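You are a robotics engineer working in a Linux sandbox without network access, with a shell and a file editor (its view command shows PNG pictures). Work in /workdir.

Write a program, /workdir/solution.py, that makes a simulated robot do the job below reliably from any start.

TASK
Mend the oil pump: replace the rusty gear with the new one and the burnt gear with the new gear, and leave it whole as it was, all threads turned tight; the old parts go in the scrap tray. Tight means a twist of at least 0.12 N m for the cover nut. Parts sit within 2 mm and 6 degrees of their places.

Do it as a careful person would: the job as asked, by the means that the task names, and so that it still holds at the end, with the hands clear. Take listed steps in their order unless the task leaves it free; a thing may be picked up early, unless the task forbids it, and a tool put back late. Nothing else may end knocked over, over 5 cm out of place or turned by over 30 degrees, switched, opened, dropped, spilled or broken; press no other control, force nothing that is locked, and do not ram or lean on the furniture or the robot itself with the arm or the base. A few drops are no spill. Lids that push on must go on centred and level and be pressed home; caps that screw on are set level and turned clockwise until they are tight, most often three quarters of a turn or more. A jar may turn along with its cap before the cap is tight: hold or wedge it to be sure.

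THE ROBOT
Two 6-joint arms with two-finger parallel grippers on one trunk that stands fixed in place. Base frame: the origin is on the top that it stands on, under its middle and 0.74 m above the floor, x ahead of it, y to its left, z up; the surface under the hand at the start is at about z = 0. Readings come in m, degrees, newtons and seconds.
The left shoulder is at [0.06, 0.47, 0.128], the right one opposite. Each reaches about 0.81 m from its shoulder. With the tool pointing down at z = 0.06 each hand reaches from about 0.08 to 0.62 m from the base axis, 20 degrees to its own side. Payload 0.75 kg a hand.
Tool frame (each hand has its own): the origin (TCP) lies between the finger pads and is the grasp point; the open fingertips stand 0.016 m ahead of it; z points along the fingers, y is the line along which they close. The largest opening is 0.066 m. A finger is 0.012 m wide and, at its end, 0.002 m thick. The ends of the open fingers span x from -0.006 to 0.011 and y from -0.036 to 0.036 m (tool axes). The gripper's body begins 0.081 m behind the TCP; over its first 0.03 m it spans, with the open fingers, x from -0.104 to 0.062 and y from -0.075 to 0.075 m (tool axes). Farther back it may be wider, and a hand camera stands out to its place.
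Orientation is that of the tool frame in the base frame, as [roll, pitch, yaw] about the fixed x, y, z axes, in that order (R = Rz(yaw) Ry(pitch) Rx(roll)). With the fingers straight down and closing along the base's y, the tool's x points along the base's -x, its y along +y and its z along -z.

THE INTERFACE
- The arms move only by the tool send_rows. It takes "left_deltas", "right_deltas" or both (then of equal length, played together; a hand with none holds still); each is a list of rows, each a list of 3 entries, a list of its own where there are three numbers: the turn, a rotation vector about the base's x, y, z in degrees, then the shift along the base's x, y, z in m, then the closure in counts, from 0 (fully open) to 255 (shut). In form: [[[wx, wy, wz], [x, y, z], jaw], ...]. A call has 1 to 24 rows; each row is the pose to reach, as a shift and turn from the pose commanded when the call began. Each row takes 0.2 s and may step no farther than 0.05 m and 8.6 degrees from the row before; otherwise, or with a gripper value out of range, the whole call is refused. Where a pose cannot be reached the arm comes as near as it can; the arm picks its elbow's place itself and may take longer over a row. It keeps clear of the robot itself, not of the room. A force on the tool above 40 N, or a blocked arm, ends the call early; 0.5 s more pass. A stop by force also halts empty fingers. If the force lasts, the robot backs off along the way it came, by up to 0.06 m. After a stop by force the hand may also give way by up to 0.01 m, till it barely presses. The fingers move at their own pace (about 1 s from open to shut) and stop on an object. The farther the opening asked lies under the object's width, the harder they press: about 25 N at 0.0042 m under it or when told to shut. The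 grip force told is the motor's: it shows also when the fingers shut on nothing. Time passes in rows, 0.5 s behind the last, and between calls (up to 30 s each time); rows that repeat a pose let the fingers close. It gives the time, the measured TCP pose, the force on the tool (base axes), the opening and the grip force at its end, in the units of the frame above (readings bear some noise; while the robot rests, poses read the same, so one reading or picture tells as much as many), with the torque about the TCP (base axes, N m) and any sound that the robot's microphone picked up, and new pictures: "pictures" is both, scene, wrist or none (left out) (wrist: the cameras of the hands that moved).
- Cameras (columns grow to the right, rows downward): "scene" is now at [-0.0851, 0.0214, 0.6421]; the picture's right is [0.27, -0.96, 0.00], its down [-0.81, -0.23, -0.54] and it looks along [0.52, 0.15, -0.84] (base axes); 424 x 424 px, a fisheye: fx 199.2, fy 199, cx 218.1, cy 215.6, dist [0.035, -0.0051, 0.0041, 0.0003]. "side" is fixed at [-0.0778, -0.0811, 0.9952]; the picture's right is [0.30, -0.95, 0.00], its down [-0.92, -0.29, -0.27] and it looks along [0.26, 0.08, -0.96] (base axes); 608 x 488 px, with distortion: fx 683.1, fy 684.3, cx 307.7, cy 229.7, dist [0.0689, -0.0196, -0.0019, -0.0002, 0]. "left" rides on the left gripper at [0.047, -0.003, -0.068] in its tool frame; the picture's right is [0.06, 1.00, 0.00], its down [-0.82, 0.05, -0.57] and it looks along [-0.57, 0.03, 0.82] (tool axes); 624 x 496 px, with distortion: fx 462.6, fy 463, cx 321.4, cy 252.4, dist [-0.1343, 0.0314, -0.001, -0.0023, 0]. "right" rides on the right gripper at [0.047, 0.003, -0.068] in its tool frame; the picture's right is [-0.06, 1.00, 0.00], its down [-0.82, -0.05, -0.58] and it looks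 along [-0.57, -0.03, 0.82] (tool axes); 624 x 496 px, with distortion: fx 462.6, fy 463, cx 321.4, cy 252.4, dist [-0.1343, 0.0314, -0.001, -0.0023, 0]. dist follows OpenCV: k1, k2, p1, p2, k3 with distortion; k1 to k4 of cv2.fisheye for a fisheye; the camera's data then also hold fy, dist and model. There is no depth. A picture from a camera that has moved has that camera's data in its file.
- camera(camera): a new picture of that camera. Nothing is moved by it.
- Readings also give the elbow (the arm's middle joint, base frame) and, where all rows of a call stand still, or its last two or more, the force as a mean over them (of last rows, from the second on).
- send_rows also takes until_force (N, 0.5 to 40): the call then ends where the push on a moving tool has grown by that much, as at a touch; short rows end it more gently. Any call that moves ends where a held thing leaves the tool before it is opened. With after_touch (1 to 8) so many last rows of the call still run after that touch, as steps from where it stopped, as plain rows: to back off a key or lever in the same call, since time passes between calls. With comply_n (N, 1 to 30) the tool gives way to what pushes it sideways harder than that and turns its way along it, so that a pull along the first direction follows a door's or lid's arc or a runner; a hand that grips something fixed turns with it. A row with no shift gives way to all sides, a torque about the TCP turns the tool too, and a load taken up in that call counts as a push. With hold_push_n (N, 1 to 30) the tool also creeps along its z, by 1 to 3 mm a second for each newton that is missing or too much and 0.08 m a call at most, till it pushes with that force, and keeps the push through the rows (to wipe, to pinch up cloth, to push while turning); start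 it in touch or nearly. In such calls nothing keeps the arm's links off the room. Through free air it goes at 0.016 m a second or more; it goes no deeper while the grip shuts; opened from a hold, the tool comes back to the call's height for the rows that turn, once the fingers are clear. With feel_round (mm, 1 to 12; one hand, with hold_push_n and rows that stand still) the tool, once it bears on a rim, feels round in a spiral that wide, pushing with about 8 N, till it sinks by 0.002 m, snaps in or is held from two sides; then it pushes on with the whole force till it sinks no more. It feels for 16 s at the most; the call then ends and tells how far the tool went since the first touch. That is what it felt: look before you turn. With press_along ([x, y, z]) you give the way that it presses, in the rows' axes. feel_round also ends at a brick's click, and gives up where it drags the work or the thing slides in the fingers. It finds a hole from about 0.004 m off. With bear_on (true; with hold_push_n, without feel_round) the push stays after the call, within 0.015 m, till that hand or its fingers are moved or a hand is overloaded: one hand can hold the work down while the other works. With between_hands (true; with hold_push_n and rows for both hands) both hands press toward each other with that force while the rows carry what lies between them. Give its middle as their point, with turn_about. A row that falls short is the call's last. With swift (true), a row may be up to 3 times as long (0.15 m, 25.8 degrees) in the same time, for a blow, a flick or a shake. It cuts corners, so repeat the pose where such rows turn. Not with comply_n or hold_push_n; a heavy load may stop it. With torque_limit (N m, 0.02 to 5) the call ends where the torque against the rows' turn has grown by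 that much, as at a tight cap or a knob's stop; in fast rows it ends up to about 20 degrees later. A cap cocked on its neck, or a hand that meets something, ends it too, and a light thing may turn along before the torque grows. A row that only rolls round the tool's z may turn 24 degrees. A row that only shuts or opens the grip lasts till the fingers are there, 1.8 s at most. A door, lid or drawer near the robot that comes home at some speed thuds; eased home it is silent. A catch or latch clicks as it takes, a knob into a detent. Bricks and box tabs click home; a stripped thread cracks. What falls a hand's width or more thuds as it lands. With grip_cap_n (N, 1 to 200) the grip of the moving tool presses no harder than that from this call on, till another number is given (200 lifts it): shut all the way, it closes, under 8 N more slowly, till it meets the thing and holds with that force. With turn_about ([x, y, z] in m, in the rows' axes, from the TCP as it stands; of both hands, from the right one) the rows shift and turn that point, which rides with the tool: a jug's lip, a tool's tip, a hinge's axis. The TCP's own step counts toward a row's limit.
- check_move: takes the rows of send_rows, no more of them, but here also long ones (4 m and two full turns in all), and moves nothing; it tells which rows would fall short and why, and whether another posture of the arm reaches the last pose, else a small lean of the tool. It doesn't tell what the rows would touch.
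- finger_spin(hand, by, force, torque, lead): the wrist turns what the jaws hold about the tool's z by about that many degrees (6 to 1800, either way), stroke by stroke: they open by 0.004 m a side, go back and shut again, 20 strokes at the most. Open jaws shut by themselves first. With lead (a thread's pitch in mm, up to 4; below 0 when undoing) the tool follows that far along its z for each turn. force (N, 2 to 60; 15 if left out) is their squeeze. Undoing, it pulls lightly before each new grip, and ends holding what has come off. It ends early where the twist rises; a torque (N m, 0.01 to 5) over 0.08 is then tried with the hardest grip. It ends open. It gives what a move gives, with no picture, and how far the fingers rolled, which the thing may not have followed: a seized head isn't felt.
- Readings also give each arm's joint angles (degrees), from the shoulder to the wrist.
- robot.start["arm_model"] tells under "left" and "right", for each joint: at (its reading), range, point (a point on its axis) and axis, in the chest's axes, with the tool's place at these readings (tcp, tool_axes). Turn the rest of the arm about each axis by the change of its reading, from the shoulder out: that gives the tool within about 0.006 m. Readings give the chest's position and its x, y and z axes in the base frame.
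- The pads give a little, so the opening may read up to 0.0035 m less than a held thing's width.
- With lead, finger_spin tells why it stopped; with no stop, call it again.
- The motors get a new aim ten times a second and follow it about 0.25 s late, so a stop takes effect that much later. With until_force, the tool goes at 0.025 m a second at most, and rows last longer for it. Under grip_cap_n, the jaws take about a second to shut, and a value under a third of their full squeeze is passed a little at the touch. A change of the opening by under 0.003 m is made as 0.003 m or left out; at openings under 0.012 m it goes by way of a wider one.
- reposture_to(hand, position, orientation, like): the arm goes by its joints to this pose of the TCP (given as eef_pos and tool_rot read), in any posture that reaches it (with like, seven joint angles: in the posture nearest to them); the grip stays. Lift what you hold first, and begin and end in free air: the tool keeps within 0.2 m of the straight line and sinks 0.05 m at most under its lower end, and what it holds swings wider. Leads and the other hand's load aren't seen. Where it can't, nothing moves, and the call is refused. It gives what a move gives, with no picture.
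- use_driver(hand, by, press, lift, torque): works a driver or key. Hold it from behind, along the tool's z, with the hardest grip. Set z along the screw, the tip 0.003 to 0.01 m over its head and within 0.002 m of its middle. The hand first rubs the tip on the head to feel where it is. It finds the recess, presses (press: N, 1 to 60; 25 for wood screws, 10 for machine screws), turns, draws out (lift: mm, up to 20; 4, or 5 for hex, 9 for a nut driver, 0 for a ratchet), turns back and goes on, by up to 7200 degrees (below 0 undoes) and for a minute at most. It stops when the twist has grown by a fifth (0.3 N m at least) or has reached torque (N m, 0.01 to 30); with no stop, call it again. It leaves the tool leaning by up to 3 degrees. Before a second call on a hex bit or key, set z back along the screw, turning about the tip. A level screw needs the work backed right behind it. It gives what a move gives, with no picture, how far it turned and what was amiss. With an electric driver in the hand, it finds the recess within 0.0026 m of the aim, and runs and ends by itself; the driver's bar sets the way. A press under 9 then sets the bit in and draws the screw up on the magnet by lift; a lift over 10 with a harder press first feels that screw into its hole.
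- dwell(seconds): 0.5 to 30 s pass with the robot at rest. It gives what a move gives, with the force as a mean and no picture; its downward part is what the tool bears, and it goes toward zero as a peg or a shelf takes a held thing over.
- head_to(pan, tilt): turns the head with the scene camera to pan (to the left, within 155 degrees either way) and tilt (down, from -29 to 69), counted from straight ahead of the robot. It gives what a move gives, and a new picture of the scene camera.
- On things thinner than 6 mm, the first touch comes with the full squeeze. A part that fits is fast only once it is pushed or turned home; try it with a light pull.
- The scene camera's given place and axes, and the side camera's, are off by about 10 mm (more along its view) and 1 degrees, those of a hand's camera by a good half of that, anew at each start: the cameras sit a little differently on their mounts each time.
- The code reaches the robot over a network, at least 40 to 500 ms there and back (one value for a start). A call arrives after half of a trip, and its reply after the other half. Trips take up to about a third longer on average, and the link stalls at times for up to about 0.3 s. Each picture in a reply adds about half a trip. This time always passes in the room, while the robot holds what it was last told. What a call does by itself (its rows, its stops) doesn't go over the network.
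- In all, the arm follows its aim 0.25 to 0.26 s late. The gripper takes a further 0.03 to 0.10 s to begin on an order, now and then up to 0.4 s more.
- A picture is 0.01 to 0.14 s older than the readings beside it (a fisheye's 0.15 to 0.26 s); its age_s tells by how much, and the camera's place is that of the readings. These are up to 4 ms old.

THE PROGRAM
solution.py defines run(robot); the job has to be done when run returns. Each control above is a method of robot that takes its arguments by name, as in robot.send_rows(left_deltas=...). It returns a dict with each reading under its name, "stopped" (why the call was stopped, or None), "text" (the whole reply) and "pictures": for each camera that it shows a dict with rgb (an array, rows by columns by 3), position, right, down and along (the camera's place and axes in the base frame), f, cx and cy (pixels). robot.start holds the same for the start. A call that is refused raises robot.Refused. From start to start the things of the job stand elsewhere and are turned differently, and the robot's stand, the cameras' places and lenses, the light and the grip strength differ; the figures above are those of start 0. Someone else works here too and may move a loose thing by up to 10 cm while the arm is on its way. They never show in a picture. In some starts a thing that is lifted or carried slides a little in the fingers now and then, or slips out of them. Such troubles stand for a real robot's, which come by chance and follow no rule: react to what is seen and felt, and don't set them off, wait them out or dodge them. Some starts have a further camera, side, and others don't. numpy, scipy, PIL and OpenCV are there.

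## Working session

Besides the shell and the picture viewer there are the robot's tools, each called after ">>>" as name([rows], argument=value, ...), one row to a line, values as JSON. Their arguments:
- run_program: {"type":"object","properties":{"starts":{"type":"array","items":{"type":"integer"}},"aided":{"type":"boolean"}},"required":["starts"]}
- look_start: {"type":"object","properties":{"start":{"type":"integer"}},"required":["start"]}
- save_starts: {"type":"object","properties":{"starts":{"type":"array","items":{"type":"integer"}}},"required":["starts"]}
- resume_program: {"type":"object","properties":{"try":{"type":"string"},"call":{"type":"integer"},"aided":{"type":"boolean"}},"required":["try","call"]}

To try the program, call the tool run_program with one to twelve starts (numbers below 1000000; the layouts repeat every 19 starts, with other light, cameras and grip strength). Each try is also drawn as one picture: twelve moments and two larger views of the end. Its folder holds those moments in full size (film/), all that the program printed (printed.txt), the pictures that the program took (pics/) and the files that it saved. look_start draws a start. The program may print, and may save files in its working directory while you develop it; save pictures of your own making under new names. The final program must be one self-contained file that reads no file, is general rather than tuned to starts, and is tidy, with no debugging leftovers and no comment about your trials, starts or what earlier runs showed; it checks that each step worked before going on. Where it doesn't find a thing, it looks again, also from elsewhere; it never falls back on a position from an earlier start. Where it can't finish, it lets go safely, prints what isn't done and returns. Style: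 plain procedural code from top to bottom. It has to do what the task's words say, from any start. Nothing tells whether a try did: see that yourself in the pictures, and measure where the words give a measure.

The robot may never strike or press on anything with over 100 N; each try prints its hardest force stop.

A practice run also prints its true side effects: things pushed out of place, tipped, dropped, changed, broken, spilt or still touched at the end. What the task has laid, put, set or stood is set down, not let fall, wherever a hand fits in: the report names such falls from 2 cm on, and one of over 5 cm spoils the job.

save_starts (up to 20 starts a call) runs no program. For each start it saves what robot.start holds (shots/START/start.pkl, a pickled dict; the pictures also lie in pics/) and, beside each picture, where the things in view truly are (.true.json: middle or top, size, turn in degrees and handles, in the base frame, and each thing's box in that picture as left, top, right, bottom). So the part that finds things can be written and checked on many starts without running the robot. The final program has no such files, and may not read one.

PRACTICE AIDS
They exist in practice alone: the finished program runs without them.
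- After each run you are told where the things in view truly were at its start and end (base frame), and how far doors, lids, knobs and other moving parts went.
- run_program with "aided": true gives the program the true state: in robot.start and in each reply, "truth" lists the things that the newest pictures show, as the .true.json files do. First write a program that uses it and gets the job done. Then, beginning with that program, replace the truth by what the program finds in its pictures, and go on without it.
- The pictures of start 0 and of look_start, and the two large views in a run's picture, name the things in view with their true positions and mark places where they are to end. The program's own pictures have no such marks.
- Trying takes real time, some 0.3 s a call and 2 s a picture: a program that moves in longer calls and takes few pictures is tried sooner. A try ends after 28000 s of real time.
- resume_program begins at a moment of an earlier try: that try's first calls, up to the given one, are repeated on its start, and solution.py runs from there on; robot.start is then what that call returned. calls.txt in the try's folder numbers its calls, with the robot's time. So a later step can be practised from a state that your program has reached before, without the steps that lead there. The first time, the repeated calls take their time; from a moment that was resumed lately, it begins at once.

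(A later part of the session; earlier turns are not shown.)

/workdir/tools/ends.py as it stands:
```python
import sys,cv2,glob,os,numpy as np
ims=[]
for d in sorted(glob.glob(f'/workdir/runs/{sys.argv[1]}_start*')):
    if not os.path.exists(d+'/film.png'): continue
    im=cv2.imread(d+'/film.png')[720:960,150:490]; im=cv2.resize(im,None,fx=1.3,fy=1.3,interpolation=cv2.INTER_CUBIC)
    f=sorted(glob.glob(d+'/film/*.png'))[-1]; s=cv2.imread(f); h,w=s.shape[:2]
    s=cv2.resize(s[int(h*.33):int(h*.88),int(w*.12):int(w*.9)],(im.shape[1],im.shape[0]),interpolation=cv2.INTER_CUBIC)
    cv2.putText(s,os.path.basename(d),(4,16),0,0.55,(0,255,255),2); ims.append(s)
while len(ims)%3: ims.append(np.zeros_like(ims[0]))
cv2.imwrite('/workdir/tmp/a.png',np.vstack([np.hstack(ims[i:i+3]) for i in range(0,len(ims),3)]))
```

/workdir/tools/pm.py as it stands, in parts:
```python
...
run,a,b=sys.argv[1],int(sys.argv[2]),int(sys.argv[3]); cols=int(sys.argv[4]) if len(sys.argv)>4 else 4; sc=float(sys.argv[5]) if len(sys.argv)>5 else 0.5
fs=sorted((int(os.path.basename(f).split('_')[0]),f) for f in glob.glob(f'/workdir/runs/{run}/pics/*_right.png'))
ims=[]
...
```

View /workdir/tmp/a.png

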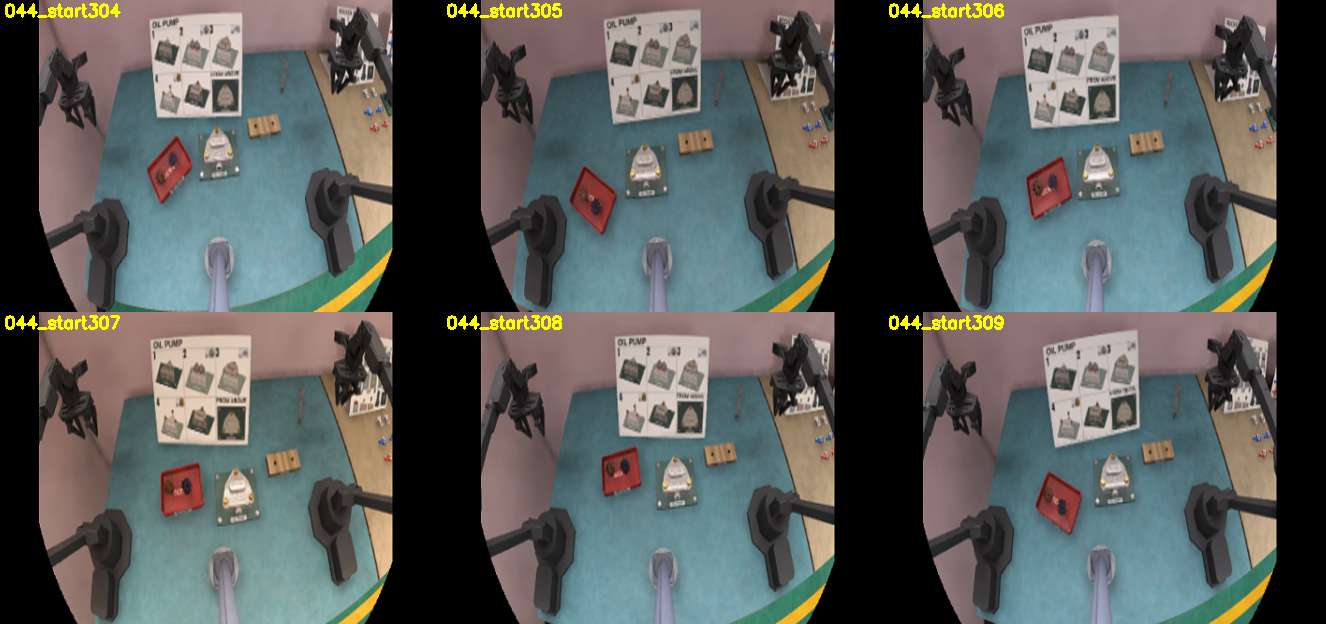

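>>> run_program(starts=[310,311,312,313,314,315])

```text
start 310: the program ran to its end; ended at 1455 s after 967 calls; force stops 0; side effects: none; picture: runs/047_start310/film.png
truly, at the start (base frame, m): new gear middle [0.079, -0.203, 0.026], turned -137.0 degrees; new gear middle [0.267, -0.335, 0.026], turned -165.0 degrees; pump cover middle [0.136, -0.07, 0.061], turned -90.0 degrees; cover nut middle [0.1, -0.023, 0.063], turned -90.0 degrees; cover nut middle [0.1, -0.117, 0.063], turned -90.0 degrees; cover nut middle [0.172, -0.07, 0.063], turned -90.0 degrees; scrap tray top [0.106, 0.203, 0.004], turned -100.0 degrees; gear rack middle [0.195, -0.29, 0.01], turned -90.0 degrees; leaflet middle [0.366, -0.044, 0.133], turned -88.0 degrees; spanner middle [0.4, -0.47, 0.004], turned -30.0 degrees; scrap tray middle [0.106, 0.203, 0.014], turned -100.0 degrees
truly, at the end (base frame, m): new gear middle [0.13, -0.088, 0.042], turned -146.0 degrees; pump cover middle [0.136, -0.07, 0.061], turned -90.0 degrees; cover nut middle [0.1, -0.023, 0.063], turned 29.0 degrees; cover nut middle [0.1, -0.117, 0.063], turned -95.0 degrees; cover nut middle [0.172, -0.07, 0.063], turned -36.0 degrees; rusty gear middle [0.115, 0.247, 0.027], turned -142.0 degrees; burnt gear middle [0.095, 0.173, 0.027], turned -20.0 degrees; scrap tray top [0.106, 0.203, 0.004], turned -100.0 degrees; spanner middle [0.4, -0.47, 0.004], turned -30.0 degrees; gear rack middle [0.195, -0.29, 0.01], turned -90.0 degrees; scrap tray middle [0.106, 0.203, 0.014], turned -100.0 degrees
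The pump is mended.

start 311: the program ran to its end; ended at 1443 s after 1068 calls; force stops 0; side effects: none; picture: runs/047_start311/film.png
truly, at the start (base frame, m): new gear middle [0.169, -0.224, 0.026], turned -173.0 degrees; new gear middle [0.529, -0.205, 0.026], turned 162.0 degrees; pump cover middle [0.286, -0.02, 0.061], turned -90.0 degrees; cover nut middle [0.25, 0.027, 0.063], turned -90.0 degrees; cover nut middle [0.25, -0.067, 0.063], turned -90.0 degrees; cover nut middle [0.322, -0.02, 0.063], turned -90.0 degrees; scrap tray top [0.259, 0.198, 0.004], turned -55.0 degrees; gear rack middle [0.345, -0.24, 0.01], turned -90.0 degrees; leaflet middle [0.538, 0.065, 0.133], turned -79.0 degrees; scrap tray middle [0.259, 0.198, 0.014], turned -55.0 degrees; spanner middle [0.55, -0.42, 0.004], turned -30.0 degrees
truly, at the end (base frame, m): new gear middle [0.28, -0.038, 0.042], turned 178.0 degrees; new gear middle [0.28, -0.002, 0.042], turned -16.0 degrees; pump cover middle [0.286, -0.02, 0.061], turned -90.0 degrees; cover nut middle [0.25, 0.027, 0.063], turned 29.0 degrees; cover nut middle [0.25, -0.067, 0.063], turned -95.0 degrees; cover nut middle [0.322, -0.02, 0.063], turned -36.0 degrees; rusty gear middle [0.245, 0.243, 0.027], turned -132.0 degrees; burnt gear middle [0.279, 0.181, 0.027], turned -74.0 degrees; scrap tray top [0.259, 0.198, 0.004], turned -55.0 degrees; gear rack middle [0.345, -0.24, 0.01], turned -90.0 degrees; scrap tray middle [0.259, 0.198, 0.014], turned -55.0 degrees; spanner middle [0.55, -0.42, 0.004], turned -30.0 degrees
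The pump is mended.

start 312: the program ran to its end; ended at 1624 s after 1126 calls; force stops 0; side effects: none; picture: runs/047_start312/film.png
truly, at the start (base frame, m): new gear middle [0.078, -0.342, 0.026], turned -149.0 degrees; new gear middle [0.16, -0.298, 0.026], turned 150.0 degrees; pump cover middle [0.186, -0.07, 0.061], turned -90.0 degrees; cover nut middle [0.15, -0.023, 0.063], turned -90.0 degrees; cover nut middle [0.15, -0.117, 0.063], turned -90.0 degrees; cover nut middle [0.222, -0.07, 0.063], turned -90.0 degrees; scrap tray top [0.198, 0.153, 0.004], turned -104.0 degrees; spanner middle [0.45, -0.47, 0.004], turned -30.0 degrees; gear rack middle [0.245, -0.29, 0.01], turned -90.0 degrees; leaflet middle [0.431, -0.17, 0.133], turned -97.0 degrees; scrap tray middle [0.198, 0.153, 0.014], turned -104.0 degrees
truly, at the end (base frame, m): new gear middle [0.18, -0.088, 0.042], turned -147.0 degrees; new gear middle [0.18, -0.051, 0.042], turned 55.0 degrees; pump cover middle [0.187, -0.069, 0.061], turned -90.0 degrees; cover nut middle [0.15, -0.023, 0.063], turned 28.0 degrees; cover nut middle [0.15, -0.117, 0.063], turned 20.0 degrees; cover nut middle [0.222, -0.07, 0.063], turned -96.0 degrees; rusty gear middle [0.214, 0.199, 0.027], turned -132.0 degrees; burnt gear middle [0.187, 0.123, 0.027], turned -28.0 degrees; scrap tray top [0.198, 0.153, 0.004], turned -104.0 degrees; gear rack middle [0.245, -0.29, 0.01], turned -90.0 degrees; spanner middle [0.45, -0.47, 0.004], turned -30.0 degrees; leaflet middle [0.431, -0.17, 0.133], turned -97.0 degrees; scrap tray middle [0.198, 0.153, 0.014], turned -104.0 degrees
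The pump is mended.

start 313: the program ran to its end; ended at 1553 s after 1139 calls; force stops 0; side effects: none; picture: runs/047_start313/film.png
truly, at the start (base frame, m): new gear middle [0.121, -0.111, 0.026], turned -49.0 degrees; new gear middle [0.296, -0.277, 0.026], turned 179.0 degrees; pump cover middle [0.336, -0.07, 0.061], turned -90.0 degrees; cover nut middle [0.3, -0.023, 0.063], turned -90.0 degrees; cover nut middle [0.3, -0.117, 0.063], turned -90.0 degrees; cover nut middle [0.372, -0.07, 0.063], turned -90.0 degrees; scrap tray top [0.32, 0.17, 0.004], turned -54.0 degrees; scrap tray middle [0.32, 0.17, 0.014], turned -54.0 degrees; gear rack middle [0.395, -0.29, 0.01], turned -90.0 degrees; leaflet middle [0.619, -0.042, 0.133], turned -89.0 degrees
truly, at the end (base frame, m): new gear middle [0.33, -0.051, 0.042], turned -19.0 degrees; new gear middle [0.33, -0.088, 0.042], turned -178.0 degrees; pump cover middle [0.337, -0.069, 0.061], turned -90.0 degrees; cover nut middle [0.3, -0.023, 0.063], turned 28.0 degrees; cover nut middle [0.3, -0.117, 0.063], turned 22.0 degrees; cover nut middle [0.372, -0.07, 0.063], turned -90.0 degrees; rusty gear middle [0.294, 0.201, 0.027], turned -160.0 degrees; burnt gear middle [0.342, 0.153, 0.027], turned -37.0 degrees; scrap tray top [0.32, 0.17, 0.004], turned -54.0 degrees; gear rack middle [0.395, -0.29, 0.01], turned -90.0 degrees; scrap tray middle [0.32, 0.17, 0.014], turned -54.0 degrees; spanner middle [0.6, -0.47, 0.004], turned -30.0 degrees
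The pump is mended.

start 314: the program ran to its end; ended at 1406 s after 1036 calls; force stops 0; side effects: none; picture: runs/047_start314/film.png
truly, at the start (base frame, m): new gear middle [0.063, -0.12, 0.026], turned 162.0 degrees; new gear middle [0.467, -0.298, 0.026], turned 169.0 degrees; pump cover middle [0.236, -0.07, 0.061], turned -90.0 degrees; cover nut middle [0.2, -0.023, 0.063], turned -90.0 degrees; cover nut middle [0.2, -0.117, 0.063], turned -90.0 degrees; cover nut middle [0.272, -0.07, 0.063], turned -90.0 degrees; scrap tray top [0.278, 0.182, 0.004], turned -104.0 degrees; leaflet middle [0.508, -0.017, 0.133], turned -94.0 degrees; gear rack middle [0.295, -0.29, 0.01], turned -90.0 degrees; scrap tray middle [0.278, 0.182, 0.014], turned -104.0 degrees; spanner middle [0.5, -0.47, 0.004], turned -30.0 degrees
truly, at the end (base frame, m): new gear middle [0.23, -0.088, 0.042], turned 145.0 degrees; new gear middle [0.23, -0.051, 0.042], turned -20.0 degrees; pump cover middle [0.236, -0.069, 0.061], turned -90.0 degrees; cover nut middle [0.2, -0.023, 0.063], turned -93.0 degrees; cover nut middle [0.2, -0.117, 0.063], turned -157.0 degrees; cover nut middle [0.272, -0.07, 0.063], turned -93.0 degrees; rusty gear middle [0.287, 0.226, 0.027], turned -125.0 degrees; burnt gear middle [0.27, 0.152, 0.027], turned -33.0 degrees; scrap tray top [0.278, 0.182, 0.004], turned -104.0 degrees; gear rack middle [0.295, -0.29, 0.01], turned -90.0 degrees; spanner middle [0.5, -0.47, 0.004], turned -30.0 degrees; scrap tray middle [0.278, 0.182, 0.014], turned -104.0 degrees
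The pump is mended.

start 315: the program ran to its end; ended at 1826 s after 1137 calls; force stops 0; side effects: none; picture: runs/047_start315/film.png
truly, at the start (base frame, m): new gear middle [0.362, -0.227, 0.026], turned -136.0 degrees; new gear middle [0.171, -0.221, 0.026], turned 123.0 degrees; pump cover middle [0.186, -0.02, 0.061], turned -90.0 degrees; cover nut middle [0.15, 0.027, 0.063], turned -90.0 degrees; cover nut middle [0.15, -0.067, 0.063], turned -90.0 degrees; cover nut middle [0.222, -0.02, 0.063], turned -90.0 degrees; scrap tray top [0.092, 0.22, 0.004], turned -68.0 degrees; leaflet middle [0.383, 0.07, 0.133], turned -84.0 degrees; gear rack middle [0.245, -0.24, 0.01], turned -90.0 degrees; scrap tray middle [0.092, 0.22, 0.014], turned -68.0 degrees; spanner middle [0.45, -0.42, 0.004], turned -30.0 degrees
truly, at the end (base frame, m): new gear middle [0.18, -0.038, 0.042], turned -35.0 degrees; new gear middle [0.18, -0.001, 0.042], turned -162.0 degrees; pump cover middle [0.185, -0.019, 0.061], turned -90.0 degrees; cover nut middle [0.15, 0.027, 0.063], turned 10.0 degrees; cover nut middle [0.15, -0.067, 0.063], turned 24.0 degrees; cover nut middle [0.222, -0.02, 0.063], turned 26.0 degrees; rusty gear middle [0.083, 0.268, 0.027], turned -120.0 degrees; burnt gear middle [0.102, 0.193, 0.027], turned -27.0 degrees; scrap tray top [0.092, 0.22, 0.004], turned -68.0 degrees; spanner middle [0.45, -0.42, 0.004], turned -30.0 degrees; gear rack middle [0.245, -0.24, 0.01], turned -90.0 degrees; scrap tray middle [0.092, 0.22, 0.014], turned -68.0 degrees; leaflet middle [0.383, 0.07, 0.133], turned -84.0 degrees
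Trouble: the nut 1 has moved.
The pump is mended.
```

```bash
cd /workdir && cat tools/pm.py; ls runs/047_start310/pics | grep png | sed 's/_right.png//' | sort -n | tail -52 | tr '\n' ' '
```

```text
import sys,cv2,glob,os,numpy as np
run,a,b=sys.argv[1],int(sys.argv[2]),int(sys.argv[3]); cols=int(sys.argv[4]) if len(sys.argv)>4 else 4; sc=float(sys.argv[5]) if len(sys.argv)>5 else 0.5
fs=sorted((int(os.path.basename(f).split('_')[0]),f) for f in glob.glob(f'/workdir/runs/{run}/pics/*_right.png'))
ims=[]
for n,f in fs:
    if a<=n<=b:
        im=cv2.resize(cv2.imread(f),None,fx=sc,fy=sc,interpolation=cv2.INTER_AREA); cv2.putText(im,str(n),(4,16),0,0.55,(0,255,255),2); ims.append(im)
while len(ims)%cols: ims.append(np.zeros_like(ims[0]))
cv2.imwrite('/workdir/tmp/a.png',np.vstack([np.hstack(ims[i:i+cols]) for i in range(0,len(ims),cols)]))
434 462 482 485 488 491 494 499 510 515 567 570 603 620 623 626 629 633 637 647 652 673 677 680 683 686 689 693 696 702 710 715 743 746 749 752 756 768 772 780 839 842 846 861 865 872 935 938 942 953 957 975 
```

```bash
cd /workdir && python tools/pm.py 047_start310 673 715 4 0.5
```

```text
(no output)
```

View /workdir/tmp/a.png

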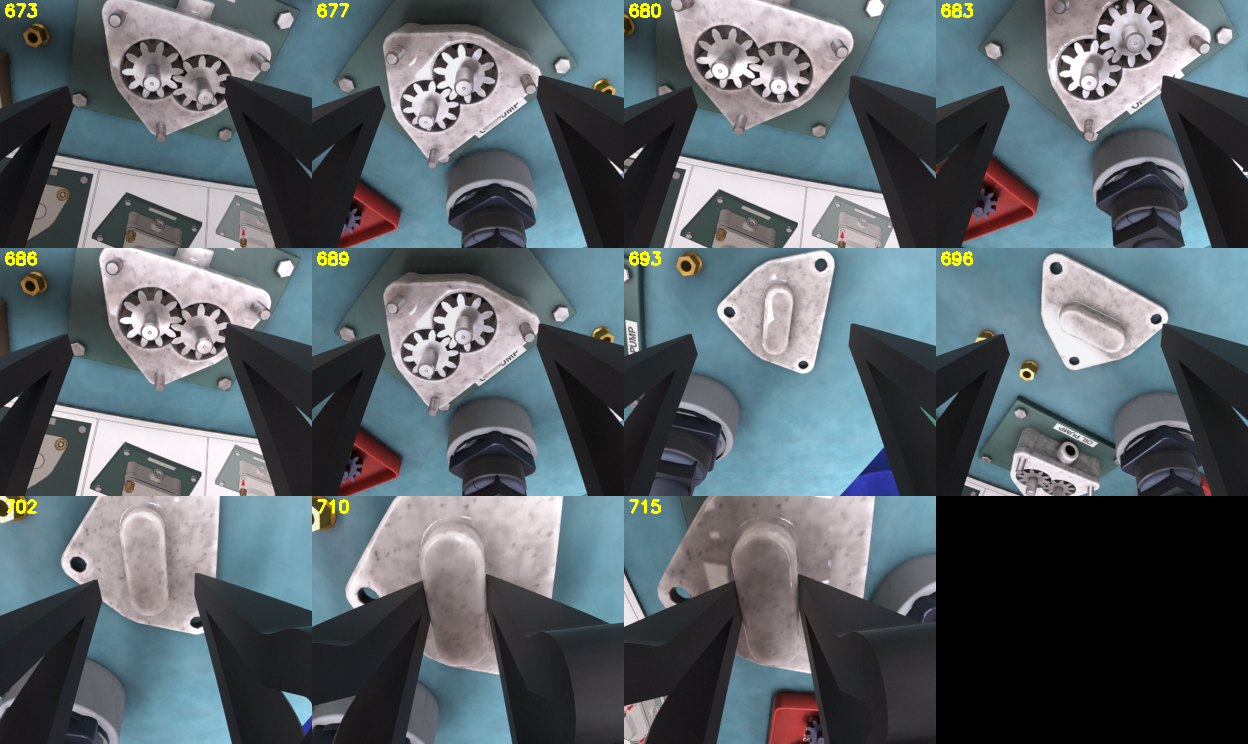

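>>> run_program(starts=[316,317,318,319,320,321,322])

```text
start 316: the program ran to its end; ended at 1694 s after 1200 calls; force stops 0; side effects: none; picture: runs/048_start316/film.png
truly, at the start (base frame, m): new gear middle [0.226, -0.318, 0.023], turned 83.0 degrees; new gear middle [0.104, -0.035, 0.026], turned -123.0 degrees; pump cover middle [0.236, -0.02, 0.061], turned -90.0 degrees; cover nut middle [0.2, 0.027, 0.063], turned -90.0 degrees; cover nut middle [0.2, -0.067, 0.063], turned -90.0 degrees; cover nut middle [0.272, -0.02, 0.063], turned -90.0 degrees; scrap tray top [0.142, 0.17, 0.004], turned -73.0 degrees; leaflet middle [0.472, 0.101, 0.133], turned -82.0 degrees; gear rack middle [0.295, -0.262, 0.01], turned -106.0 degrees; scrap tray middle [0.142, 0.17, 0.014], turned -73.0 degrees; spanner middle [0.5, -0.42, 0.004], turned -30.0 degrees
truly, at the end (base frame, m): new gear middle [0.23, -0.002, 0.042], turned 164.0 degrees; new gear middle [0.23, -0.038, 0.042], turned -75.0 degrees; pump cover middle [0.236, -0.02, 0.061], turned -90.0 degrees; cover nut middle [0.2, 0.027, 0.063], turned 29.0 degrees; cover nut middle [0.2, -0.067, 0.063], turned 27.0 degrees; cover nut middle [0.272, -0.02, 0.063], turned -34.0 degrees; rusty gear middle [0.135, 0.209, 0.027], turned -124.0 degrees; burnt gear middle [0.15, 0.143, 0.027], turned -63.0 degrees; scrap tray top [0.142, 0.17, 0.004], turned -73.0 degrees; gear rack middle [0.295, -0.262, 0.01], turned -106.0 degrees; spanner middle [0.5, -0.42, 0.004], turned -30.0 degrees; scrap tray middle [0.142, 0.17, 0.014], turned -73.0 degrees
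Trouble: the new gear 1 slipped out of the fingers.
The pump is mended.

start 317: the program ran to its end; ended at 1736 s after 1012 calls; force stops 0; side effects: none; picture: runs/048_start317/film.png
truly, at the start (base frame, m): new gear middle [0.162, -0.172, 0.026], turned -114.0 degrees; new gear middle [0.11, -0.321, 0.026], turned 19.0 degrees; pump cover middle [0.186, -0.07, 0.061], turned -90.0 degrees; cover nut middle [0.15, -0.023, 0.063], turned -90.0 degrees; cover nut middle [0.15, -0.117, 0.063], turned -90.0 degrees; cover nut middle [0.222, -0.07, 0.063], turned -90.0 degrees; scrap tray top [0.06, 0.172, 0.004], turned -69.0 degrees; spanner middle [0.45, -0.47, 0.004], turned -30.0 degrees; gear rack middle [0.245, -0.29, 0.01], turned -90.0 degrees; leaflet middle [0.448, -0.141, 0.133], turned -98.0 degrees
truly, at the end (base frame, m): new gear middle [0.18, -0.052, 0.042], turned -90.0 degrees; new gear middle [0.18, -0.088, 0.042], turned 0.0 degrees; pump cover middle [0.187, -0.069, 0.061], turned -90.0 degrees; cover nut middle [0.15, -0.023, 0.063], turned -152.0 degrees; cover nut middle [0.15, -0.117, 0.063], turned -35.0 degrees; cover nut middle [0.222, -0.07, 0.063], turned 28.0 degrees; rusty gear middle [0.05, 0.206, 0.027], turned -122.0 degrees; burnt gear middle [0.083, 0.147, 0.027], turned -30.0 degrees; scrap tray top [0.06, 0.172, 0.004], turned -69.0 degrees; gear rack middle [0.245, -0.29, 0.01], turned -90.0 degrees; spanner middle [0.45, -0.47, 0.004], turned -30.0 degrees; leaflet middle [0.448, -0.141, 0.133], turned -98.0 degrees; scrap tray middle [0.06, 0.172, 0.014], turned -69.0 degrees
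The pump is mended.

start 318: the program ran to its end; ended at 1510 s after 1112 calls; force stops 0; side effects: none; picture: runs/048_start318/film.png
truly, at the start (base frame, m): new gear middle [0.108, -0.198, 0.02], turned -102.0 degrees; new gear middle [0.338, -0.268, 0.026], turned -116.0 degrees; pump cover middle [0.236, -0.07, 0.061], turned -90.0 degrees; cover nut middle [0.2, -0.023, 0.063], turned -90.0 degrees; cover nut middle [0.2, -0.117, 0.063], turned -90.0 degrees; cover nut middle [0.272, -0.07, 0.063], turned -90.0 degrees; scrap tray top [0.274, 0.179, 0.004], turned -63.0 degrees; leaflet middle [0.5, -0.056, 0.133], turned -92.0 degrees; scrap tray middle [0.274, 0.179, 0.014], turned -63.0 degrees; gear rack middle [0.168, -0.282, 0.01], turned -99.0 degrees; spanner middle [0.5, -0.47, 0.004], turned -30.0 degrees
truly, at the end (base frame, m): new gear middle [0.23, -0.088, 0.042], turned -37.0 degrees; new gear middle [0.23, -0.052, 0.042], turned -20.0 degrees; pump cover middle [0.237, -0.069, 0.061], turned -90.0 degrees; cover nut middle [0.2, -0.023, 0.063], turned -32.0 degrees; cover nut middle [0.2, -0.117, 0.063], turned -96.0 degrees; cover nut middle [0.272, -0.07, 0.063], turned 26.0 degrees; rusty gear middle [0.256, 0.216, 0.027], turned -154.0 degrees; burnt gear middle [0.292, 0.156, 0.027], turned -74.0 degrees; scrap tray top [0.274, 0.179, 0.004], turned -63.0 degrees; gear rack middle [0.168, -0.282, 0.01], turned -99.0 degrees; spanner middle [0.5, -0.47, 0.004], turned -30.0 degrees; scrap tray middle [0.274, 0.179, 0.014], turned -63.0 degrees
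The pump is mended.

start 319: the program ran to its end; ended at 1539 s after 1050 calls; force stops 0; side effects: none; picture: runs/048_start319/film.png
truly, at the start (base frame, m): new gear middle [0.084, -0.224, 0.026], turned 117.0 degrees; new gear middle [0.231, -0.153, 0.026], turned 126.0 degrees; pump cover middle [0.136, -0.07, 0.061], turned -90.0 degrees; cover nut middle [0.1, -0.023, 0.063], turned -90.0 degrees; cover nut middle [0.1, -0.117, 0.063], turned -90.0 degrees; cover nut middle [0.172, -0.07, 0.063], turned -90.0 degrees; scrap tray top [0.072, 0.192, 0.004], turned -64.0 degrees; spanner middle [0.4, -0.47, 0.004], turned -30.0 degrees; gear rack middle [0.195, -0.29, 0.01], turned -90.0 degrees
truly, at the end (base frame, m): new gear middle [0.13, -0.088, 0.042], turned 72.0 degrees; new gear middle [0.13, -0.052, 0.042], turned -160.0 degrees; pump cover middle [0.136, -0.069, 0.061], turned -90.0 degrees; cover nut middle [0.1, -0.023, 0.063], turned -31.0 degrees; cover nut middle [0.1, -0.117, 0.063], turned -36.0 degrees; cover nut middle [0.172, -0.07, 0.063], turned -31.0 degrees; rusty gear middle [0.065, 0.232, 0.027], turned -120.0 degrees; burnt gear middle [0.088, 0.167, 0.027], turned -23.0 degrees; scrap tray top [0.072, 0.192, 0.004], turned -64.0 degrees; spanner middle [0.4, -0.47, 0.004], turned -30.0 degrees; gear rack middle [0.195, -0.29, 0.01], turned -90.0 degrees; scrap tray middle [0.072, 0.192, 0.014], turned -64.0 degrees
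The pump is mended.

start 320: the program ran to its end; ended at 1453 s after 1047 calls; force stops 0; side effects: none; picture: runs/048_start320/film.png
truly, at the start (base frame, m): new gear middle [0.098, -0.092, 0.026], turned -19.0 degrees; new gear middle [0.148, -0.243, 0.026], turned -134.0 degrees; pump cover middle [0.186, -0.07, 0.061], turned -90.0 degrees; cover nut middle [0.15, -0.023, 0.063], turned -90.0 degrees; cover nut middle [0.15, -0.117, 0.063], turned -90.0 degrees; cover nut middle [0.222, -0.07, 0.063], turned -90.0 degrees; scrap tray top [0.202, 0.145, 0.004], turned -120.0 degrees; leaflet middle [0.449, -0.06, 0.133], turned -96.0 degrees; gear rack middle [0.245, -0.29, 0.01], turned -90.0 degrees; scrap tray middle [0.202, 0.145, 0.014], turned -120.0 degrees; spanner middle [0.45, -0.47, 0.004], turned -30.0 degrees
truly, at the end (base frame, m): new gear middle [0.18, -0.088, 0.042], turned 37.0 degrees; new gear middle [0.18, -0.052, 0.042], turned -91.0 degrees; pump cover middle [0.185, -0.069, 0.061], turned -90.0 degrees; cover nut middle [0.15, -0.023, 0.063], turned 88.0 degrees; cover nut middle [0.15, -0.117, 0.063], turned 23.0 degrees; cover nut middle [0.222, -0.07, 0.063], turned -153.0 degrees; rusty gear middle [0.223, 0.186, 0.027], turned -135.0 degrees; burnt gear middle [0.182, 0.127, 0.027], turned -40.0 degrees; scrap tray top [0.202, 0.145, 0.004], turned -120.0 degrees; gear rack middle [0.245, -0.29, 0.01], turned -90.0 degrees; spanner middle [0.45, -0.47, 0.004], turned -30.0 degrees; scrap tray middle [0.202, 0.145, 0.014], turned -120.0 degrees
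The pump is mended.

start 321: the program ran to its end; ended at 1498 s after 1014 calls; force stops 0; side effects: none; picture: runs/048_start321/film.png
truly, at the start (base frame, m): new gear middle [0.062, -0.271, 0.026], turned -154.0 degrees; new gear middle [0.273, -0.177, 0.026], turned 63.0 degrees; pump cover middle [0.186, -0.07, 0.061], turned -90.0 degrees; cover nut middle [0.15, -0.023, 0.063], turned -90.0 degrees; cover nut middle [0.15, -0.117, 0.063], turned -90.0 degrees; cover nut middle [0.222, -0.07, 0.063], turned -90.0 degrees; scrap tray top [0.214, 0.208, 0.004], turned -119.0 degrees; gear rack middle [0.245, -0.29, 0.01], turned -90.0 degrees; leaflet middle [0.44, -0.066, 0.133], turned -95.0 degrees; spanner middle [0.45, -0.47, 0.004], turned -30.0 degrees; scrap tray middle [0.214, 0.208, 0.014], turned -119.0 degrees
truly, at the end (base frame, m): new gear middle [0.18, -0.052, 0.042], turned -126.0 degrees; new gear middle [0.18, -0.088, 0.042], turned 33.0 degrees; pump cover middle [0.187, -0.069, 0.061], turned -90.0 degrees; cover nut middle [0.15, -0.023, 0.063], turned 28.0 degrees; cover nut middle [0.15, -0.117, 0.063], turned 24.0 degrees; cover nut middle [0.222, -0.07, 0.063], turned -95.0 degrees; rusty gear middle [0.231, 0.251, 0.027], turned -128.0 degrees; burnt gear middle [0.193, 0.184, 0.027], turned -41.0 degrees; scrap tray top [0.214, 0.208, 0.004], turned -119.0 degrees; gear rack middle [0.245, -0.29, 0.01], turned -90.0 degrees; spanner middle [0.45, -0.47, 0.004], turned -30.0 degrees; scrap tray middle [0.214, 0.208, 0.014], turned -119.0 degrees
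The pump is mended.

start 322: the program ran to its end; ended at 1518 s after 1094 calls; force stops 0; side effects: none; picture: runs/048_start322/film.png
truly, at the start (base frame, m): new gear middle [0.244, -0.268, 0.026], turned -101.0 degrees; new gear middle [0.406, -0.335, 0.026], turned -35.0 degrees; pump cover middle [0.286, -0.02, 0.061], turned -90.0 degrees; cover nut middle [0.25, 0.027, 0.063], turned -90.0 degrees; cover nut middle [0.25, -0.067, 0.063], turned -90.0 degrees; cover nut middle [0.322, -0.02, 0.063], turned -90.0 degrees; scrap tray top [0.237, 0.205, 0.004], turned -69.0 degrees; gear rack middle [0.345, -0.24, 0.01], turned -90.0 degrees; leaflet middle [0.523, -0.061, 0.133], turned -100.0 degrees; scrap tray middle [0.237, 0.205, 0.014], turned -69.0 degrees; spanner middle [0.55, -0.42, 0.004], turned -30.0 degrees
truly, at the end (base frame, m): new gear middle [0.28, -0.038, 0.042], turned -108.0 degrees; new gear middle [0.28, -0.002, 0.042], turned -18.0 degrees; pump cover middle [0.285, -0.02, 0.061], turned -90.0 degrees; cover nut middle [0.25, 0.027, 0.063], turned -91.0 degrees; cover nut middle [0.25, -0.067, 0.063], turned 24.0 degrees; cover nut middle [0.322, -0.02, 0.063], turned 61.0 degrees; rusty gear middle [0.225, 0.254, 0.027], turned -139.0 degrees; burnt gear middle [0.251, 0.18, 0.027], turned -71.0 degrees; scrap tray top [0.237, 0.205, 0.004], turned -69.0 degrees; gear rack middle [0.345, -0.24, 0.01], turned -90.0 degrees; scrap tray middle [0.237, 0.205, 0.014], turned -69.0 degrees; spanner middle [0.55, -0.42, 0.004], turned -30.0 degrees
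The pump is mended.
```

```bash
cd /workdir && python tools/ends.py 047 && cp tmp/a.png tmp/b.png && python tools/ends.py 048 && python - <<'E'
import cv2,numpy as np
a=np.vstack([cv2.imread('/workdir/tmp/b.png'),cv2.imread('/workdir/tmp/a.png')])
cv2.imwrite('/workdir/tmp/b.png',cv2.resize(a,None,fx=0.8,fy=0.8,interpolation=cv2.INTER_AREA))
for r in ('048_start322','047_start313','047_start315'):
    L=[l.split() for l in open(f'/workdir/runs/{r}/calls.txt')]
    t=[float(l[1]) for l in L]
    print(r,' '.join(f"{t[i]-t[i-1]:.1f}{'c' if 'check' in L[i][3] else ''}" for i in range(len(t)-32,len(t))))
E
ls runs/048_start316/pics | grep png | sed 's/_right.png//' | sort -n | tr '\n' ' ' | cut -c 150-700
```

```text
048_start322 2.7 2.6 2.6 2.6 2.6 2.6 2.7 2.4 2.6 2.7 2.6 2.4 2.6 2.4 0.8 0.8 0.9 0.8 0.9 0.8 2.6 1.6 0.8 0.9 0.8 0.8 0.8 1.0 1.7 1.0 0.1c 3.9
047_start313 0.9 0.9 2.4 2.6 2.3 0.8 0.8 0.9 0.8 0.8 0.9 2.6 0.8 0.9 0.8 1.4 0.9 0.8 0.8 0.9 0.8 0.8 0.9 0.8 0.8 1.0 0.9 0.8 1.6 1.1 0.2c 3.6
047_start315 2.8 2.8 2.9 3.0 2.8 2.8 2.9 2.7 2.8 2.7 2.8 2.8 2.8 2.7 2.8 2.8 2.9 2.6 2.8 2.6 1.1 1.0 1.0 1.0 1.1 1.0 2.8 1.6 1.9 1.2 0.3c 4.1
 433 493 523 526 556 574 577 580 583 586 590 594 598 612 641 644 648 656 663 666 669 672 676 691 696 736 739 766 785 788 791 794 797 801 814 819 858 861 864 868 871 874 877 880 883 886 890 902 906 938 941 944 947 951 963 967 977 1046 1049 1053 1063 1067 1082 1153 1156 1160 1169 1173 1212 
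```

View /workdir/tmp/b.png

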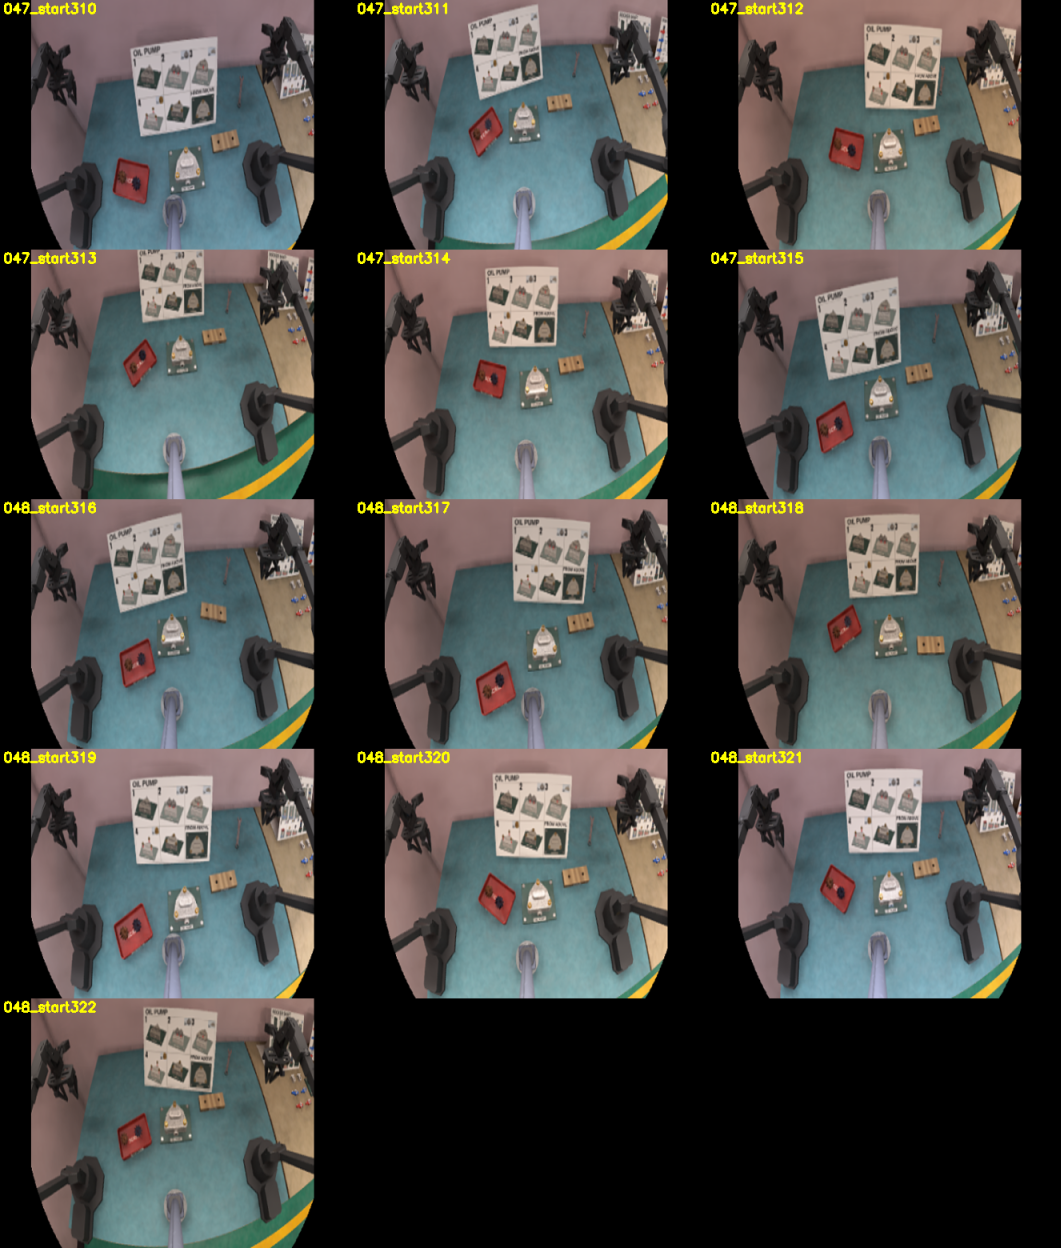

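```bash
cd /workdir && python tools/pm.py 048_start316 580 696 5 0.4
```

```text
(no output)
```

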